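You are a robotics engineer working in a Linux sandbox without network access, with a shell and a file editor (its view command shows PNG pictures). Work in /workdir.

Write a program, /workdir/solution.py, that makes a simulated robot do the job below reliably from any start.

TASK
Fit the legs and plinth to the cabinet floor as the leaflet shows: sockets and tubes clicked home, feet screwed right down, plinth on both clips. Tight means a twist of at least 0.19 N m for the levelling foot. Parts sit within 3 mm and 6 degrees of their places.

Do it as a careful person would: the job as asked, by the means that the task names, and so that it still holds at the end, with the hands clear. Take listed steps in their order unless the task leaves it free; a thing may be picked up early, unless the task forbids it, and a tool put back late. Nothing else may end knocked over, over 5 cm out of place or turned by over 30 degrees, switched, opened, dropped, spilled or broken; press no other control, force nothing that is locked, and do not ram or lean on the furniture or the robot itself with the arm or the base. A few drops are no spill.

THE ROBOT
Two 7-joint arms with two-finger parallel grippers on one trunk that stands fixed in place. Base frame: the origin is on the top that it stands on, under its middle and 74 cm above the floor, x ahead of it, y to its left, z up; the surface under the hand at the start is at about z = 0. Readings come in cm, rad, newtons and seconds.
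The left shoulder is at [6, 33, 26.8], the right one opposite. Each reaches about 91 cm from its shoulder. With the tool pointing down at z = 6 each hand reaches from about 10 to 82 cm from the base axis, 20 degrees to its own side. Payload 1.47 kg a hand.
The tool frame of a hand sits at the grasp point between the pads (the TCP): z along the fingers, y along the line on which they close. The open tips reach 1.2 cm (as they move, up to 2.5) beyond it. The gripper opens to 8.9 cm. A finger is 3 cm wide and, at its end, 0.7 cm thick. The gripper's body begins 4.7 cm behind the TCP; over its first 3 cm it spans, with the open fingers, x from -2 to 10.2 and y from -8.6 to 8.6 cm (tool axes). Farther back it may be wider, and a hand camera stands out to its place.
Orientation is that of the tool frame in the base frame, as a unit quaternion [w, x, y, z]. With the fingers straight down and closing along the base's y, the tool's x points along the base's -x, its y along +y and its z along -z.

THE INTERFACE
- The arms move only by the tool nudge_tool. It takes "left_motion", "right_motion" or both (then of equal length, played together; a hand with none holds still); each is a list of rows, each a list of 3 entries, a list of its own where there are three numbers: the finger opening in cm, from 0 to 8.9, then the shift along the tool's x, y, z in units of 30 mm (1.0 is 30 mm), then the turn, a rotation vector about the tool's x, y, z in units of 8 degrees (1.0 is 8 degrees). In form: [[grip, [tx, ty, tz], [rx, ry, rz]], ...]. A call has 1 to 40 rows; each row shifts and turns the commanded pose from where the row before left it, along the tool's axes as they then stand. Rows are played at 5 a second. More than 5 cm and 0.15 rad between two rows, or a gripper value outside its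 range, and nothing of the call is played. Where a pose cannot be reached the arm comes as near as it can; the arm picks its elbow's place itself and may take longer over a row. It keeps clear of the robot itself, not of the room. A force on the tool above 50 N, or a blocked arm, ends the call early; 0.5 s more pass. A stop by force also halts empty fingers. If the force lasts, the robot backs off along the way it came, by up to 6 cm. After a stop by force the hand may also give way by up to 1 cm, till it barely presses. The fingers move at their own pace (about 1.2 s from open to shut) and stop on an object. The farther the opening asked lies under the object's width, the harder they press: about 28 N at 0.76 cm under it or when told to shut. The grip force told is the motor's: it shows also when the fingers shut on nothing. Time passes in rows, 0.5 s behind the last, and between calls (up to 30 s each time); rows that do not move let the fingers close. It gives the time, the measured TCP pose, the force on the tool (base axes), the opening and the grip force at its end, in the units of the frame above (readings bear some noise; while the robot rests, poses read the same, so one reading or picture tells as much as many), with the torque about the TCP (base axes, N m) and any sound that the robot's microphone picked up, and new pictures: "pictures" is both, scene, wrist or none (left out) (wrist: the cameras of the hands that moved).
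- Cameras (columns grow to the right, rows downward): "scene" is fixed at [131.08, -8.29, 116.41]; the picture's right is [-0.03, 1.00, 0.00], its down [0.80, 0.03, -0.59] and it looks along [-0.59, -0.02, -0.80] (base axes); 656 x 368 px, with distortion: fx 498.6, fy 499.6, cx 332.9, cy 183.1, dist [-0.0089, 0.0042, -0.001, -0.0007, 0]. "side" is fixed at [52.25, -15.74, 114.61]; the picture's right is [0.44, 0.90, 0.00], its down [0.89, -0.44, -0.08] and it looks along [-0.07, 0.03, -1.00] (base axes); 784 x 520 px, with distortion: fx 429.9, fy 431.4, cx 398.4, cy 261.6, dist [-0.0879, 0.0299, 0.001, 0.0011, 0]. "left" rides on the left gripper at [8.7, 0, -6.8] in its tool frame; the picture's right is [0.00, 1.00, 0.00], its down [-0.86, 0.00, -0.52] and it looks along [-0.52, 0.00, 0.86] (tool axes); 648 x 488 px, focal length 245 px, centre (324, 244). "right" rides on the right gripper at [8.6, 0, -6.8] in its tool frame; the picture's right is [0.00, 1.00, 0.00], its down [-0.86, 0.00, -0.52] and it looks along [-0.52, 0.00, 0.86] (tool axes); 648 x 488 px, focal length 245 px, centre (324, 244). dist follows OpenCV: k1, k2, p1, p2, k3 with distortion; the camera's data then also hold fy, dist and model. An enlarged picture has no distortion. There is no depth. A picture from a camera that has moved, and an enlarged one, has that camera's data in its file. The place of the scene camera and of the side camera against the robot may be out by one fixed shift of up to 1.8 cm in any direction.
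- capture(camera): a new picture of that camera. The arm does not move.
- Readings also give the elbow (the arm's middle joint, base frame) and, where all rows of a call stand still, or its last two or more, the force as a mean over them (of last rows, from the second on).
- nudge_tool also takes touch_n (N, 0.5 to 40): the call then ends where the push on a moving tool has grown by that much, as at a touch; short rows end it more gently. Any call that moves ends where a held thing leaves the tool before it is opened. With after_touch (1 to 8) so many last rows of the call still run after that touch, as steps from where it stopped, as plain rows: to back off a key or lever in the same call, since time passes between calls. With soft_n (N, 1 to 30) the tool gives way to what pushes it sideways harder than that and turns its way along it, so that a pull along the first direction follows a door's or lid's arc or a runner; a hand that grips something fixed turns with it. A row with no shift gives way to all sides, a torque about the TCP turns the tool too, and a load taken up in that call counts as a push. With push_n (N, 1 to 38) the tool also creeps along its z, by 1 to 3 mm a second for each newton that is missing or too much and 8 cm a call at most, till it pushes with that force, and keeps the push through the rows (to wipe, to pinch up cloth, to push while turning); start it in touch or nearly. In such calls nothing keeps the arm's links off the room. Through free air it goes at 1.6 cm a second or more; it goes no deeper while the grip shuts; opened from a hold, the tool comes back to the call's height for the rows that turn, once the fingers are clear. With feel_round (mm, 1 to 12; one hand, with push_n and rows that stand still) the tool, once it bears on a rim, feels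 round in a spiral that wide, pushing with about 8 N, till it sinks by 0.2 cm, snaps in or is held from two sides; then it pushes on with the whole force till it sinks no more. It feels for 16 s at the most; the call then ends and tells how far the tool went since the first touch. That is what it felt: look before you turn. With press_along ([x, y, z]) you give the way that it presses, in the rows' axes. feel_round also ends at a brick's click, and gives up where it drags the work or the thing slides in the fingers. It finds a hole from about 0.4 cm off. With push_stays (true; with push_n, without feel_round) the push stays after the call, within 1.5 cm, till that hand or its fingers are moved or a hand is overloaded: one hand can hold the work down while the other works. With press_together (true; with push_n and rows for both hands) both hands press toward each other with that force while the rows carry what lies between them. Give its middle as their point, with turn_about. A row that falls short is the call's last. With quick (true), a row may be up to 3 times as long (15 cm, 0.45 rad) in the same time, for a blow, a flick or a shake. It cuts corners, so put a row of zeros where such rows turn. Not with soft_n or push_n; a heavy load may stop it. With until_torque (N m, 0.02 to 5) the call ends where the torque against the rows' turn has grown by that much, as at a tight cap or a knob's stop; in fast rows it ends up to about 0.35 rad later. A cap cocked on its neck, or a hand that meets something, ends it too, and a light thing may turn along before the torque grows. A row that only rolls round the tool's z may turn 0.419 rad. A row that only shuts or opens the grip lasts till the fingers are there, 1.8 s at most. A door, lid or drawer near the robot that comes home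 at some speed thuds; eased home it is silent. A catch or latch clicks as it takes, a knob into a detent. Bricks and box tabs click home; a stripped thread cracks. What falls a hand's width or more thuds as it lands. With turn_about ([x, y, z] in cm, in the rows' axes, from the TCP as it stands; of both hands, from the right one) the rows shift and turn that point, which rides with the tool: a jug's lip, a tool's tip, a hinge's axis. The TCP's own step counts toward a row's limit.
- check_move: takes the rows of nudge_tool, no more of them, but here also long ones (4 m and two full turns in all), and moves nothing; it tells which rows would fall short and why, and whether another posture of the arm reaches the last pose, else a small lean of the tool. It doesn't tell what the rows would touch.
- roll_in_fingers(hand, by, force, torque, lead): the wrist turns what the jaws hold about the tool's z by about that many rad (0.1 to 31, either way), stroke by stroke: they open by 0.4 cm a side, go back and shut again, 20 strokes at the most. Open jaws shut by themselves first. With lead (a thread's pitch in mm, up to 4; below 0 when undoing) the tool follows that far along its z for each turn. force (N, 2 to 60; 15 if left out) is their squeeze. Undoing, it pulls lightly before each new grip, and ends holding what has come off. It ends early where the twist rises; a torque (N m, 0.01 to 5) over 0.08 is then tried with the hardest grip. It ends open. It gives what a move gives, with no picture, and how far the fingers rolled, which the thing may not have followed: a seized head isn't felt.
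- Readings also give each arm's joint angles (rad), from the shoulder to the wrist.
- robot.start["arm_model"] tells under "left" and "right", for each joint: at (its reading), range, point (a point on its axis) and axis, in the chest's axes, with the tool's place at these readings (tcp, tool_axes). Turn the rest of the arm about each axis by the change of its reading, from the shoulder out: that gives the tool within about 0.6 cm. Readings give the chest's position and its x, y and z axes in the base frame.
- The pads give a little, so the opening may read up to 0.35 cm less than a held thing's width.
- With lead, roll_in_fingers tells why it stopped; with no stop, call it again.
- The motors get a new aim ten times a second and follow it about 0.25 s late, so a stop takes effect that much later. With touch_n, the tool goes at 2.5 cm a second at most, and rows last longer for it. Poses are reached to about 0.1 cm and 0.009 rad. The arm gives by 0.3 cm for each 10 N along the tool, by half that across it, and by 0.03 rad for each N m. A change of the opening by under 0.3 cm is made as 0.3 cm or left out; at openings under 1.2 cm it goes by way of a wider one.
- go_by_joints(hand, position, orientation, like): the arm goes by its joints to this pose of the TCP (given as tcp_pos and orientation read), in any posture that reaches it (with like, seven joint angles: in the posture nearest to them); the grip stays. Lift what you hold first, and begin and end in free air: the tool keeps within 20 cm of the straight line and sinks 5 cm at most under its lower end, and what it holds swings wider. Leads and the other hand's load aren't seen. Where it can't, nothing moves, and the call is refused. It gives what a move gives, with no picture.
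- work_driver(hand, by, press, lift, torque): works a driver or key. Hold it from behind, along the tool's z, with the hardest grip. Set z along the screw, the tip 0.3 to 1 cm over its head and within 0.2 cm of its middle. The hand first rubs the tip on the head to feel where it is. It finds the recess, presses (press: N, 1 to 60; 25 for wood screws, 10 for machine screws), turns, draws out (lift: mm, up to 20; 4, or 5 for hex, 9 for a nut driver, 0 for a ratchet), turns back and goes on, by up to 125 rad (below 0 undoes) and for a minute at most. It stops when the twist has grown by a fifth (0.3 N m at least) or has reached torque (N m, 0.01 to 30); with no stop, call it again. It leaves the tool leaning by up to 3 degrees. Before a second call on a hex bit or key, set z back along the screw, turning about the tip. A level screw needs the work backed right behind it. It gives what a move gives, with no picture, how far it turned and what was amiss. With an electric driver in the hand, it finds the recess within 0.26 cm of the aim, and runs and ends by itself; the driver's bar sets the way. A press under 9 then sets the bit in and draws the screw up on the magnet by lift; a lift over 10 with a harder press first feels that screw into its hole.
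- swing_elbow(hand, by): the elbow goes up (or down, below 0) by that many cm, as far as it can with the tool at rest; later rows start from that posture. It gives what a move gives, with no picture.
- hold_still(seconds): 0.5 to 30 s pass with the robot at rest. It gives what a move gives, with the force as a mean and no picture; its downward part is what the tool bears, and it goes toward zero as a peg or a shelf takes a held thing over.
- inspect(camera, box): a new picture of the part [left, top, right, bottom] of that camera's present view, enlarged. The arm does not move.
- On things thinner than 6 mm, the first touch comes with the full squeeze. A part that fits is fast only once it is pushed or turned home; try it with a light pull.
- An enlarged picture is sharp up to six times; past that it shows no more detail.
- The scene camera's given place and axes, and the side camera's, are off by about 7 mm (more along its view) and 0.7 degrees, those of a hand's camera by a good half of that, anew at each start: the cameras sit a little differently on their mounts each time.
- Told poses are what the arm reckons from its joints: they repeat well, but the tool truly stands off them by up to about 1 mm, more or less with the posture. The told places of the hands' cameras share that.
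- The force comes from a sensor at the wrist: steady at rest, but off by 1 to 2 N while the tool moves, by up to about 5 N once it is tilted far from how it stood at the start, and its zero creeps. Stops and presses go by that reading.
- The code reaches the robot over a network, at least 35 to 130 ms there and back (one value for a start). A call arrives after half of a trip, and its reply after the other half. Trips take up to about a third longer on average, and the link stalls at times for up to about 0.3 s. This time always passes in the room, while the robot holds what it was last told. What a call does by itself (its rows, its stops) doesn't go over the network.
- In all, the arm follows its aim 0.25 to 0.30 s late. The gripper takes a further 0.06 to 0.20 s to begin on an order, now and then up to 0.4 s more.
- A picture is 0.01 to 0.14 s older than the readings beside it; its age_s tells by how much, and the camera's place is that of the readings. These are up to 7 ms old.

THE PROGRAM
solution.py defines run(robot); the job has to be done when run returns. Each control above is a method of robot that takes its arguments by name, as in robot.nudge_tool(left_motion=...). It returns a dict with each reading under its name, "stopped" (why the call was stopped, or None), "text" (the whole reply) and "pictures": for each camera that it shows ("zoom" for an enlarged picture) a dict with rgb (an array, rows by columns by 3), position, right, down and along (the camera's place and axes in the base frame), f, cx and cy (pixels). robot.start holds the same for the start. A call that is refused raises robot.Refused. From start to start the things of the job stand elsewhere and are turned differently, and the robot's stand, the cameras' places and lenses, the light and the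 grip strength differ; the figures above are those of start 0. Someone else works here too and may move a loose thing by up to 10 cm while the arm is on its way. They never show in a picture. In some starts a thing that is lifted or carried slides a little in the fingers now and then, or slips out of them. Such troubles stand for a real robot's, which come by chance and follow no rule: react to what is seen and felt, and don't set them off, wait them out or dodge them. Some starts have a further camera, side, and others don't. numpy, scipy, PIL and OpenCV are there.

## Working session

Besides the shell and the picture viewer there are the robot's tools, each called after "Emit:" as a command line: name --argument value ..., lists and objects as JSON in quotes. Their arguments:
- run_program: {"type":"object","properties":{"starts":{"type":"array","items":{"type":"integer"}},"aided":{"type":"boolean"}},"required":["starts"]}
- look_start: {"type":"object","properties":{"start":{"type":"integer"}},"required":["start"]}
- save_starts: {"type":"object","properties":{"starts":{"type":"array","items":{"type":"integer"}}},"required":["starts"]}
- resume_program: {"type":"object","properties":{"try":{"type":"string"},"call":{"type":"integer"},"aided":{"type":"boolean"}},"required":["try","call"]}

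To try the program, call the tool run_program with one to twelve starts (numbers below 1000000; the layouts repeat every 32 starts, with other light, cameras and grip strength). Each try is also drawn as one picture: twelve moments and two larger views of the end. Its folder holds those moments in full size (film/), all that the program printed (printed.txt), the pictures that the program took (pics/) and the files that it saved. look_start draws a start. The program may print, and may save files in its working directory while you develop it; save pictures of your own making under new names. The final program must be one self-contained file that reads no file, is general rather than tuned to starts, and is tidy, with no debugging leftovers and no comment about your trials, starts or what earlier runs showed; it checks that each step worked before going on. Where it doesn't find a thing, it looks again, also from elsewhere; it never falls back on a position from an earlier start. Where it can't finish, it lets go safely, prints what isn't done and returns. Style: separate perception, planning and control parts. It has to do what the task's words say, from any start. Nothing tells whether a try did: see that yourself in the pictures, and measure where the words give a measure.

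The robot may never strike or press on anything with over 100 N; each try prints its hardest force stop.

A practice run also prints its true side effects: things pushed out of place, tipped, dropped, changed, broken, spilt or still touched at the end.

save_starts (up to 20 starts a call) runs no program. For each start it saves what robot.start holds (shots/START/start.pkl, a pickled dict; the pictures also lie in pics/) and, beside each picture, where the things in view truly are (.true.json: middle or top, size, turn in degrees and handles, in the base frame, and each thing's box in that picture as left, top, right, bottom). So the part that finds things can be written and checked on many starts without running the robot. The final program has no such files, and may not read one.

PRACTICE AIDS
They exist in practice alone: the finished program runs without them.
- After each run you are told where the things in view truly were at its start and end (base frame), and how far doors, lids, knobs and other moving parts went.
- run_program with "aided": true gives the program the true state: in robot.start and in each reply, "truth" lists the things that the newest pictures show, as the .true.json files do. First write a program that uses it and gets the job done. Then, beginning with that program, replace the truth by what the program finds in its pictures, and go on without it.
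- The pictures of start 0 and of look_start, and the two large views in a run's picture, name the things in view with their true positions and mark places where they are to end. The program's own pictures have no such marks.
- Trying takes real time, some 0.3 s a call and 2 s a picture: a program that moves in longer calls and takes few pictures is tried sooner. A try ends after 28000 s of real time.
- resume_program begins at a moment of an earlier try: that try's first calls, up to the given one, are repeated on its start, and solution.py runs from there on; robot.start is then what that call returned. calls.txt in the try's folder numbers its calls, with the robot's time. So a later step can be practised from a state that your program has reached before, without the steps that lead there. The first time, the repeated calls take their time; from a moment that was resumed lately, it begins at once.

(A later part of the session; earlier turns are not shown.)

```bash
cd /workdir && cat src/p4b.py
```

```text
class Fitter:
    """Does the job step by step, and keeps track of where the things are."""

    def __init__(self, robot):
        readings = dict(robot.start)
        DBG.prepare(robot, readings)  #DBG
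        self.arms = {hand: Arm(robot, hand, readings) for hand in HANDS}
        self.things = [Thing(shape, pose()) for shape in (MAST, BEHIND, UNSEEN)]
        self.things += [Thing(COLUMN, pose(arm.kinematics.shoulder * (1, 1, 0))) for arm in self.arms.values()]
        self.panels = {}        # the panel's pose as each arm reckons it
        self.missing = [SOCKET, TUBE, FOOT] * 4 + [CLIP] * 2
        self.placed = {}        # (shape, station) -> the thing that was put there
        self.doubted = []       # things that may not be where they were last seen
        self.studied = []       # tubes whose ends have been told apart
        self.active = self.arms["right"]    # the arm that last took something
        self.to_do = [(shape, station) for shape in SEATS for station in range({CLIP: 2, PLINTH: 1}.get(shape, 4))]

    # ---- getting about

    def other(self, arm):
        return next(other for other in self.arms.values() if other is not arm)

    def without(self, *things):
        return [thing for thing in self.things if thing not in things]

    def of(self, *shapes):
        return [thing for thing in self.things if thing.shape in shapes]

    def loose(self, shapes=SEATS):
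        return [thing for thing in self.without(*self.placed.values()) if thing.shape in shapes]

    def space(self, arm, *ignored):
        """The arm's room once the other arm is parked."""
        other = self.other(arm)
        return Space(arm.kinematics, self.without(arm.load, *ignored), other.body(other.parked))

    def travel(self, arm, joints):
        other = self.other(arm)
        space = Space(arm.kinematics, self.without(arm.load), other.body(other.joints))
        route = space.route(arm.joints, joints, arm.outline())
        if route is None:
            raise Setback(f"the {arm.hand} arm has no clear way")
        for posture in route:
            arm.swing(posture)

    def park(self, arm):
        if not arm.is_at(PARKING[arm.hand], 1.0):
            self.travel(arm, arm.parked)

    def go_to(self, arm, tool):
        joints, reachable = arm.kinematics.solve(tool[None], spare=0.02)
        if not reachable[0]:
            raise Setback(f"the {arm.hand} arm cannot reach its goal")
        self.travel(arm, joints[0])

    def go_over(self, arm, thing, gap, height):
        """Bring the hand upright over a thing's axis, its fingertips `height` above the thing's top."""
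        arm.set_gap(gap)
        top = thing.pose @ pose((2 * thing.shape.centre[2] + tip_reach(gap) + height) * Z)
        tools = top @ turn(Z, rad(np.arange(0, 360, 15))) @ DOWN
        number, joints = nearest_posture(self.space(arm), arm.joints, tools, hand_balls(gap))
        self.travel(arm, joints)
        return tools[number]

    # ---- finding things

    def tour(self, arm, target, count, span=42.0, aside=0, details=(None,)):
        """Views of a target from several sides: at each, one enlarged round each set of points in `details`."""
        postures = viewpoints(self.space(arm), arm.camera.told, arm.joints, target, count, span, aside)
        views, other = [], self.other(arm)
        if postures:
            self.park(other)
        for joints in postures:
            if self.space(arm).route(arm.joints, joints, arm.outline()) is not None:
                self.travel(arm, joints)
                arm.set_gap(FULL_OPEN)
                views += [arm.look(other, points) for points in details]
        return views

    def find_panel(self):
        """A first, rough pose of the panel, which may be out by half a turn."""
        arm, other = self.arms["right"], self.arms["left"]
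        for each in (arm, other):
            each.move(raised(each.tool, max(33 - each.tool[2, 3], 0)), step=3.0)
        self.park(other)
        for x, y, z, yaw in ((45, -5, 40, 50), (45, -5, 33, 140), (40, 15, 36, 180), (48, -28, 36, 180)):
            self.go_to(arm, pose([x, y, z]) @ turn(Z, rad(yaw)) @ DOWN @ turn(Y, rad(18)))
            if match := match_holes(arm.look(other)):
                return match[0]
        raise Setback("the cabinet floor was not found")

    def survey(self):
        """Calibrate both cameras on the panel's holes, then find everything on the table."""
        panel, views = self.find_panel(), {}
        for hand, zones in (("right", ((-25, 22, 3), (-33, -3, 5))), ("left", ((32, 3, 4),))):
            arm, holes = self.arms[hand], apply(panel, HOLES)
            views[hand] = self.tour(arm, holes.mean(axis=0), 4, aside=20, details=(None, holes))
            panel = calibrate(arm.camera, views[hand], heading(panel))
            if not self.panels:
                panel = face_plinth_side(panel, views[hand])
                self.things += [Thing(PANEL, panel), Thing(BEYOND, panel)]
            for x, y, count in zones:
                views[hand] += self.tour(arm, apply(panel, [x, y, PANEL_TOP]), count)
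            self.panels[hand] = calibrate(arm.camera, views[hand], heading(panel))
        self.find_fixtures([view for view in views["right"] + views["left"] if view.is_wide])

    def find_fixtures(self, views):
        """Find the leaflet and the plinth, looking from more places until both are seen, then the parts."""
        panel, arm = self.panels["right"], self.arms["right"]
        unseen = self.of(UNSEEN)
        for shape, floor in ((LEAFLET, 0.0), (PLINTH, RACK_FLOOR)):
            for x, y in ((-20, 30), (-38, 0), (5, 30), (None, None)):
                found = Survey(views, panel, *BENCH).find([shape], self.without(*unseen), [floor])
                if found or x is None:
                    break
                views += self.tour(arm, apply(panel, [x, y, 0]), 3, span=46.0)
            if not found:
                raise Setback(f"the {shape.name} was not found")
            self.things += found
        self.things = self.without(*unseen) + [Thing(RACK, raised(found[0].pose, -RACK_FLOOR))]
        self.note_parts(Survey(views, panel, *BENCH), [0.0])

    def note_parts(self, survey, floors):
        survey.allow_for(self.of(MAST, COLUMN, LEAFLET, PLINTH))
        for thing in survey.find(self.missing, self.things, floors):
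            self.things.append(thing)
            self.missing.remove(thing.shape)
        DBG.world(self)  #DBG

    def best_placed(self, spot):
        """The arm that can best look round this spot."""
        return min(self.arms.values(), key=lambda arm: abs(np.linalg.norm((spot - arm.kinematics.shoulder)[:2]) - 38))

    def search(self, middle, radius=18.0):
        """Look round a place, and find anew all the small loose parts that are there."""
        arm = self.best_placed(middle)
        views = self.tour(arm, middle * (1, 1, 0), 5, span=32.0)
        if len(views) < 4:
            views += self.tour(self.other(arm), middle * (1, 1, 0), 4)
        for thing in self.loose(SMALL):
            if np.abs(thing.centre - middle)[:2].max() < radius:
                self.forget(thing)
        reach = np.full(2, radius + 8)
        self.note_parts(Survey(views, pose(middle * (1, 1, 0)), -reach, reach), [0.0, PANEL_TOP])

    def forget(self, thing):
        self.things.remove(thing)
        self.missing.append(thing.shape)

    def search_widely(self, shape):
        for x, y in ((-30, -3), (28, -3), (-25, 20), (0, 0), (25, 20), (-48, 5), (0, 25)):
            if not self.loose([shape]):
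                self.search(apply(self.panels["right"], [x, y, 0]))
        if not self.loose([shape]):
            raise Setback(f"no loose {shape.name} was found")

    def study_tubes(self):
        """Look closely at the loose tubes to learn which end of each is the tapered one."""
        while tubes := [tube for tube in self.loose([TUBE]) if tube not in self.studied]:
            tubes = [tube for tube in tubes if np.linalg.norm(tube.centre - tubes[0].centre) < 24]
            middle, outlines = np.mean([t.centre for t in tubes], axis=0), [apply(t.pose, TUBE.vertices) for t in tubes]
            views = self.tour(self.best_placed(middle), middle, 3, span=28.0, details=outlines)
            for n, tube in enumerate(tubes):
                ways, shares = tell_ends(tube, views[n::len(tubes)], self.without(tube))
                DBG.say(" ends", tube.centre.round(), shares.round(2).tolist())  #DBG
                if len(shares) < 2 or shares.mean(axis=0).max() < 0.55:
                    self.doubted = [tube]
                    raise Setback("a tube is not where it was")
                standing = lean(tube.pose) < 0.5
                tube.pose = ways[np.argmax(shares.sum(axis=0) + (0.2 * standing, 0))]
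                self.studied.append(tube)

    # ---- moving parts

    def place_of(self, shape, station, hand, height):
        if shape is PLINTH:
            a, b = (apply(self.placed[CLIP, n].pose, PIN_OUT * Y) for n in range(2))
            between = pose([*(a + b)[:2] / 2, height]) @ turn(Z, np.arctan2(a[1] - b[1], a[0] - b[0]))
            return between @ pose(EYE_OUT * Y)
        return self.panels[hand] @ pose([*STATIONS[station], height])

    def spaces(self, thing):
        """Each arm's room for handling this thing, the arm that is already at work first."""
        return {arm.hand: self.space(arm, thing) for arm in (self.active, self.other(self.active))}

    def take(self, thing, transfer):
        """Look at the thing from just above it, then pick it up."""
        arm = self.active = self.arms[transfer.hand]
        DBG.say("take", thing.shape.name, thing.centre.round(1), transfer.hand, transfer.dbg, np.degrees([tilt(thing.pose @ transfer.grasp), tilt(transfer.target @ transfer.grasp)]).round())  #DBG
        self.park(self.other(arm))
        arm.set_gap(transfer.opening)
        self.go_to(arm, backed_off(thing.pose @ transfer.grasp))
        view = arm.look(self.other(arm))
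        seen, share = fit_resting(thing, [view], self.without(thing), 0.6)
        DBG.fit("pre", view, thing, seen, share, self.without(thing))  #DBG
        self.doubted = [near for near in self.loose() if np.linalg.norm(near.centre - thing.centre) < 22
                        and has_gone(near, view, self.without(near))]
        if self.doubted or share < 0.4:
            self.doubted = self.doubted or [thing]
            raise Setback(f"a {self.doubted[0].shape.name} is not where it was")
        thing.pose, tool = seen.pose, seen.pose @ transfer.grasp
        if room_to_take(self.space(arm, thing), tool[None], transfer.width)[1][0] < 0.03:
            raise Setback(f"the {thing.shape.name} has to be taken another way")
        self.doubted = [thing]
        try:
            arm.move(backed_off(tool, BACK_OFF - 0.5))
            if arm.move(tool, step=0.5, touch=6) and distance(arm.tool, tool) > 0.25:
                raise Setback(f"the fingers met something on their way to the {thing.shape.name}")
            arm.grasp(thing, inverse(transfer.grasp), transfer.width)
        except Setback:
            arm.set_gap(transfer.opening)
            arm.move(backed_off(tool))
            raise
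        arm.move(backed_off(tool), step=1.2)
        return arm

    def sight(self, arm, mate):
        """See how the part sits in the fingers; gives by how much its mate is off from where it was expected."""
        part, others = arm.load, self.without(arm.load)
        shown = [part] + [mate] * bool(mate)
        view = arm.look(self.other(arm), np.vstack([apply(thing.pose, thing.shape.vertices) for thing in shown]))
        seen, share = fit_held(part, arm.tool, view, others)
        DBG.fit("held", view, part, seen, share, others, arm.tool)  #DBG
        if share > 0.35:
            part.pose, arm.held = seen.pose, inverse(arm.tool) @ seen.pose
        if mate:
            others = self.without(mate, *self.of(PANEL))
            seen, share = fit_edges(mate, [view], others, freedoms_of(mate.shape, (X, Y)), 0.25)
            DBG.fit("mate", view, mate, seen, share, others, arm.tool)  #DBG
            if share > 0.5:
                return seen.centre - mate.centre
        return np.zeros(3)

    def hover(self, arm, targets, height, mate=None):
        """Bring the held part over one of the target poses; gives the tool pose that would put it there."""
        for _ in range(4):
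            target = plan_put(self.space(arm), arm.joints, arm.held, arm.width, targets, height)
            if target is None:
                break
            self.go_to(arm, raised(target, height) @ inverse(arm.held))
            tool = pose(self.sight(arm, mate)) @ nearest_alike(arm.load, target) @ inverse(arm.held)
            if arm.is_at(raised(tool, height), 0.7):
                return tool
        raise Setback(f"the {arm.load.shape.name} has shifted too far in the fingers")

    def insert(self, arm, targets, seat, mate):
        """Lower the held part into its seat; the targets are its poses where it comes to rest."""
        def height():
            return arm.load.pose[2, 3]

        entered = seat.rest + min(0.5 * (seat.mouth - seat.rest), 0.5)
        for _ in range(3):
            tool = self.hover(arm, targets, seat.stroke, mate)
            arm.settle(raised(tool, seat.mouth + 0.5 - seat.rest))
            touched = arm.move(raised(tool, max(seat.mouth - 1.0 - seat.rest, -0.1)), step=0.15, touch=4)
            DBG.say(" enter", round(height(), 2), touched)  #DBG
            if height() > max(seat.mouth - 0.7, entered):
                arm.push(10, feel_round=4)
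                tool = raised(arm.tool, seat.rest - height())
            if entered < height() < seat.mouth - 0.3:
                arm.move(tool, step=0.4, touch=10)
            DBG.say(" in", round(height(), 2), arm.readings[arm.hand + "_contact_force"])  #DBG
            if height() < entered:
                return
            arm.move(raised(arm.tool, seat.rest + seat.stroke - height()), step=1.0)
        raise Setback(f"the {arm.load.shape.name} does not go into its place")

    def let_go(self, arm):
        """Open the fingers and lift them clear of the part."""
        top = apply(arm.load.pose, arm.load.shape.vertices)[:, 2].max()
        if arm.load.shape is CLIP and arm.load in self.placed.values():
            top = SEATS[CLIP].mouth
        arm.release()
        lowest = carry(arm.tool, hand_balls(arm.gap))[:, 2].min()
        arm.move(backed_off(arm.tool, np.clip(top + 1.5 - lowest, 2.0, 9.0)))

    def set_down(self, arm, targets):
        tool = self.hover(arm, targets, BACK_OFF)
        arm.move(raised(tool, 0.6), step=0.5, touch=4)
        arm.move(raised(tool, -0.1), step=0.15, touch=3)
        self.let_go(arm)

    def put_aside(self, arm):
        """Set down what the arm holds: the plinth in its rack, a small part wherever there is room."""
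        part = arm.load
        if part.shape is PLINTH:
            return self.set_down(arm, raised(self.of(RACK)[0].pose, RACK_FLOOR)[None])
        spots = free_spots(self.panels["right"], self.without(part), part.centre)
        for rest, spot in itertools.product(part.shape.rests, spots):
            targets = resting_poses(part.shape, rest, spot).reshape(-1, 4, 4)
            if plan_put(self.space(arm), arm.joints, arm.held, arm.width, targets, BACK_OFF) is not None:
                return self.set_down(arm, targets)
        raise Setback(f"there is no place to set the {part.shape.name} down")

    def stage(self, thing, serves):
        """Move a thing into the open, to a pose that `serves`; tells whether there was a way."""
        spots = free_spots(self.panels["right"], self.without(thing), thing.centre)
        if transfer := plan_staging(self.spaces(thing), thing, spots, serves):
            self.set_down(self.take(thing, transfer), look_alikes(thing.shape, transfer.target))
            self.doubted = []
        return transfer is not None

    def make_way(self, parts, targets, stroke):
        """Set one of the parts down where it can be taken to a target or, failing that, what is in their way."""
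        def nearness(thing):
            return min(np.linalg.norm(thing.centre - part.centre) for part in parts)

        for part in parts:
            spaces = self.spaces(part)
            if part.shape in SMALL and self.stage(part, lambda there: plan_transfer(spaces, there, targets, stroke)):
                return
        for thing in sorted(self.loose(SMALL), key=nearness):
            if nearness(thing) < 14 and self.stage(thing, lambda there: lean(there.pose) < lean(thing.pose) + 0.1):
                return
        self.doubted = parts[:1]
        raise Setback(f"no {parts[0].shape.name} can be taken where it lies")

    def choose(self, shape, station):
        """A loose part for this station and the transfer that brings it there; parts are restaged if need be."""
        seat = SEATS[shape]
        targets = look_alikes(shape, self.place_of(shape, station, "right", seat.rest))
        self.search_widely(shape)
        if shape is TUBE:
            self.study_tubes()
        for _ in range(4):
            plans = [(thing, transfer) for thing in self.loose([shape])
                     if (transfer := plan_transfer(self.spaces(thing), thing, targets, seat.stroke))]
            if plans:
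                return max(plans, key=lambda plan: plan[1].merit + 0.03 * (plan[1].hand == self.active.hand))
            self.make_way(self.loose([shape]), targets, seat.stroke)
        raise Setback(f"no way was found to bring a {shape.name} to its place")

    def bring(self, shape, station):
        """Fetch a part and put it loosely into its place."""
        seat = SEATS[shape]
        thing, transfer = self.choose(shape, station)
        arm = self.take(thing, transfer)
        arm.clicks = 0
        for (kind, number), fitted in self.placed.items():
            fitted.pose[:2, 3] = self.place_of(kind, number, arm.hand, 0)[:2, 3]
        place = self.place_of(shape, station, arm.hand, seat.rest)
        mate = {SOCKET: Thing(HOLE_GROUP, raised(place, PANEL_TOP - seat.rest)), PLINTH: None,
                TUBE: self.placed.get((SOCKET, station))}.get(shape, self.placed.get((TUBE, station)))
        self.insert(arm, look_alikes(shape, place, 5), seat, mate)
        self.placed[shape, station], self.doubted = thing, []
        self.let_go(arm)
        thing.pose = place

    # ---- fastening

    def click_home(self, arm, thing):
        """Press on a socket's or tube's rim with the fingertips until it snaps in."""
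        wall = thing.shape.pieces[0]
        tool = self.go_over(arm, thing, round(wall.half[0] + wall.bore - 0.8, 1), 1.0)
        arm.move(raised(tool, -1.6), step=0.3, touch=4)
        z0 = arm.tool[2, 3]  #DBG
        arm.push(37, soft_n=2)
        DBG.say(" press", arm.clicks, round(z0 - tool[2, 3], 2), round(arm.tool[2, 3] - tool[2, 3], 2), arm.readings[arm.hand + "_contact_force"], (arm.tool - tool)[:2, 3].round(2))  #DBG
        if not arm.clicks:
            arm.push(38, soft_n=2)
        if not arm.clicks:
            arm.move(raised(arm.tool, -0.25), step=0.04, touch=6)
        arm.move(raised(tool, 2.0))
        if not arm.clicks:
            raise Setback(f"the {thing.shape.name} did not click")

    def screw_down(self, arm, foot):
        """Run the foot down its thread in long strokes, then tighten it."""
        width, seat = 2 * FOOT.pieces[0].half[0], SEATS[FOOT]
        tool = self.go_over(arm, foot, width + 1.0, 1.0)
        arm.move(raised(tool, -2.4), step=0.5, touch=6)
        to_turn = 2 * np.pi * ((foot.pose[2, 3] - seat.home) / THREAD_PITCH - 0.45)
        while to_turn > 0.1:
            way = arm.kinematics.signs[6]
            arm.set_gap(width + 1.0)
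            arm.roll(-2.7 - way * arm.joints[6])
            arm.settle(pose([*tool[:2, 3], arm.tool[2, 3]]) @ turn(Z, heading(arm.tool) + np.pi) @ DOWN)
            arm.set_gap(width - 1.0)
            stopped = arm.roll(min(to_turn, 5.4), push_n=4, until_torque=0.2)["stopped"]
            DBG.say(" stroke", (arm.tool - tool)[:3, 3].round(2), arm.joints[6], arm.readings[arm.hand + "_torque"], arm.readings[arm.hand + "_contact_force"], stopped)  #DBG
            to_turn = 0 if stopped else to_turn - 5.4
        foot.pose[2, 3] = seat.home
        arm.set_gap(width + 1.0)
        arm.roll(-1.5 - arm.kinematics.signs[6] * arm.joints[6])
        reply = arm.call("roll_in_fingers", hand=arm.hand, by=25, force=20, torque=TIGHT, lead=10 * THREAD_PITCH)
        DBG.say(" roll", (arm.tool - tool)[:3, 3].round(2), reply["stopped"], reply["text"][-45:])  #DBG
        arm.asked_gap = width + 1.2
        arm.move(raised(arm.tool, 5.0))
        if "torque asked" not in (reply["stopped"] or ""):
            raise Setback("the foot did not come tight")

    def check_seated(self, arm, thing, station):
        """Look whether a part sits where it belongs."""
        goal = Thing(thing.shape, self.place_of(thing.shape, station, arm.hand, SEATS[thing.shape].home))
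        view = arm.look(self.other(arm), apply(goal.pose, goal.shape.vertices))
        freedoms = freedoms_of(thing.shape, (X, Y, Z), (Z,) * bool(thing.shape.symmetry))
        seen, share = fit_edges(goal, [view], self.without(thing), freedoms, 0.6)
        DBG.fit("seat", view, goal, seen, share, self.without(thing))  #DBG
        thing.pose = goal.pose

    def fit(self, shape, station):
        if (shape, station) not in self.placed:
            self.bring(shape, station)
        thing = self.placed[shape, station]
        if shape in (SOCKET, TUBE) and not self.active.clicks:
            self.click_home(self.active, thing)
        elif shape is FOOT:
            self.screw_down(self.active, thing)
        self.check_seated(self.active, thing, station)

    # ---- the whole job

    def recover(self):
        """After a setback: put down what is held, and look again for what may have moved."""
        for arm in self.arms.values():
            if arm.load:
                raise NotImplementedError
        while self.doubted:
            thing = self.doubted.pop()
            if thing in self.things:
                self.forget(thing)
                self.search(thing.centre)

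    def next_step(self):
        """The next step in the leaflet's order; stations far from the parts come first."""
        shape = self.to_do[0][0]
        parts = [thing.pose for thing in self.loose([shape])]
        return max((step for step in self.to_do if step[0] is shape),
                   key=lambda step: sum(distance(self.place_of(*step, "right", 0), part) for part in parts))

    def work(self):
        DBG.resume(self)  #DBG
        self.survey()
        while self.to_do:
            DBG.checkpoint(self)  #DBG
            step = self.next_step()
            for attempts_left in range(5, -1, -1):
                try:
                    self.recover()
                    self.fit(*step)
                    break
                except Setback as setback:
                    if not attempts_left:
                        raise
                    print(f"Trying again: {setback}.")
            self.to_do.remove(step)


def run(robot):
    fitter = Fitter(robot)
    try:
        fitter.work()
    except Setback as setback:
        print(f"Giving up: {setback}.")
    finally:  #DBG
        DBG.end(fitter)  #DBG
    for arm in fitter.arms.values():
        fitter.park(arm)
```

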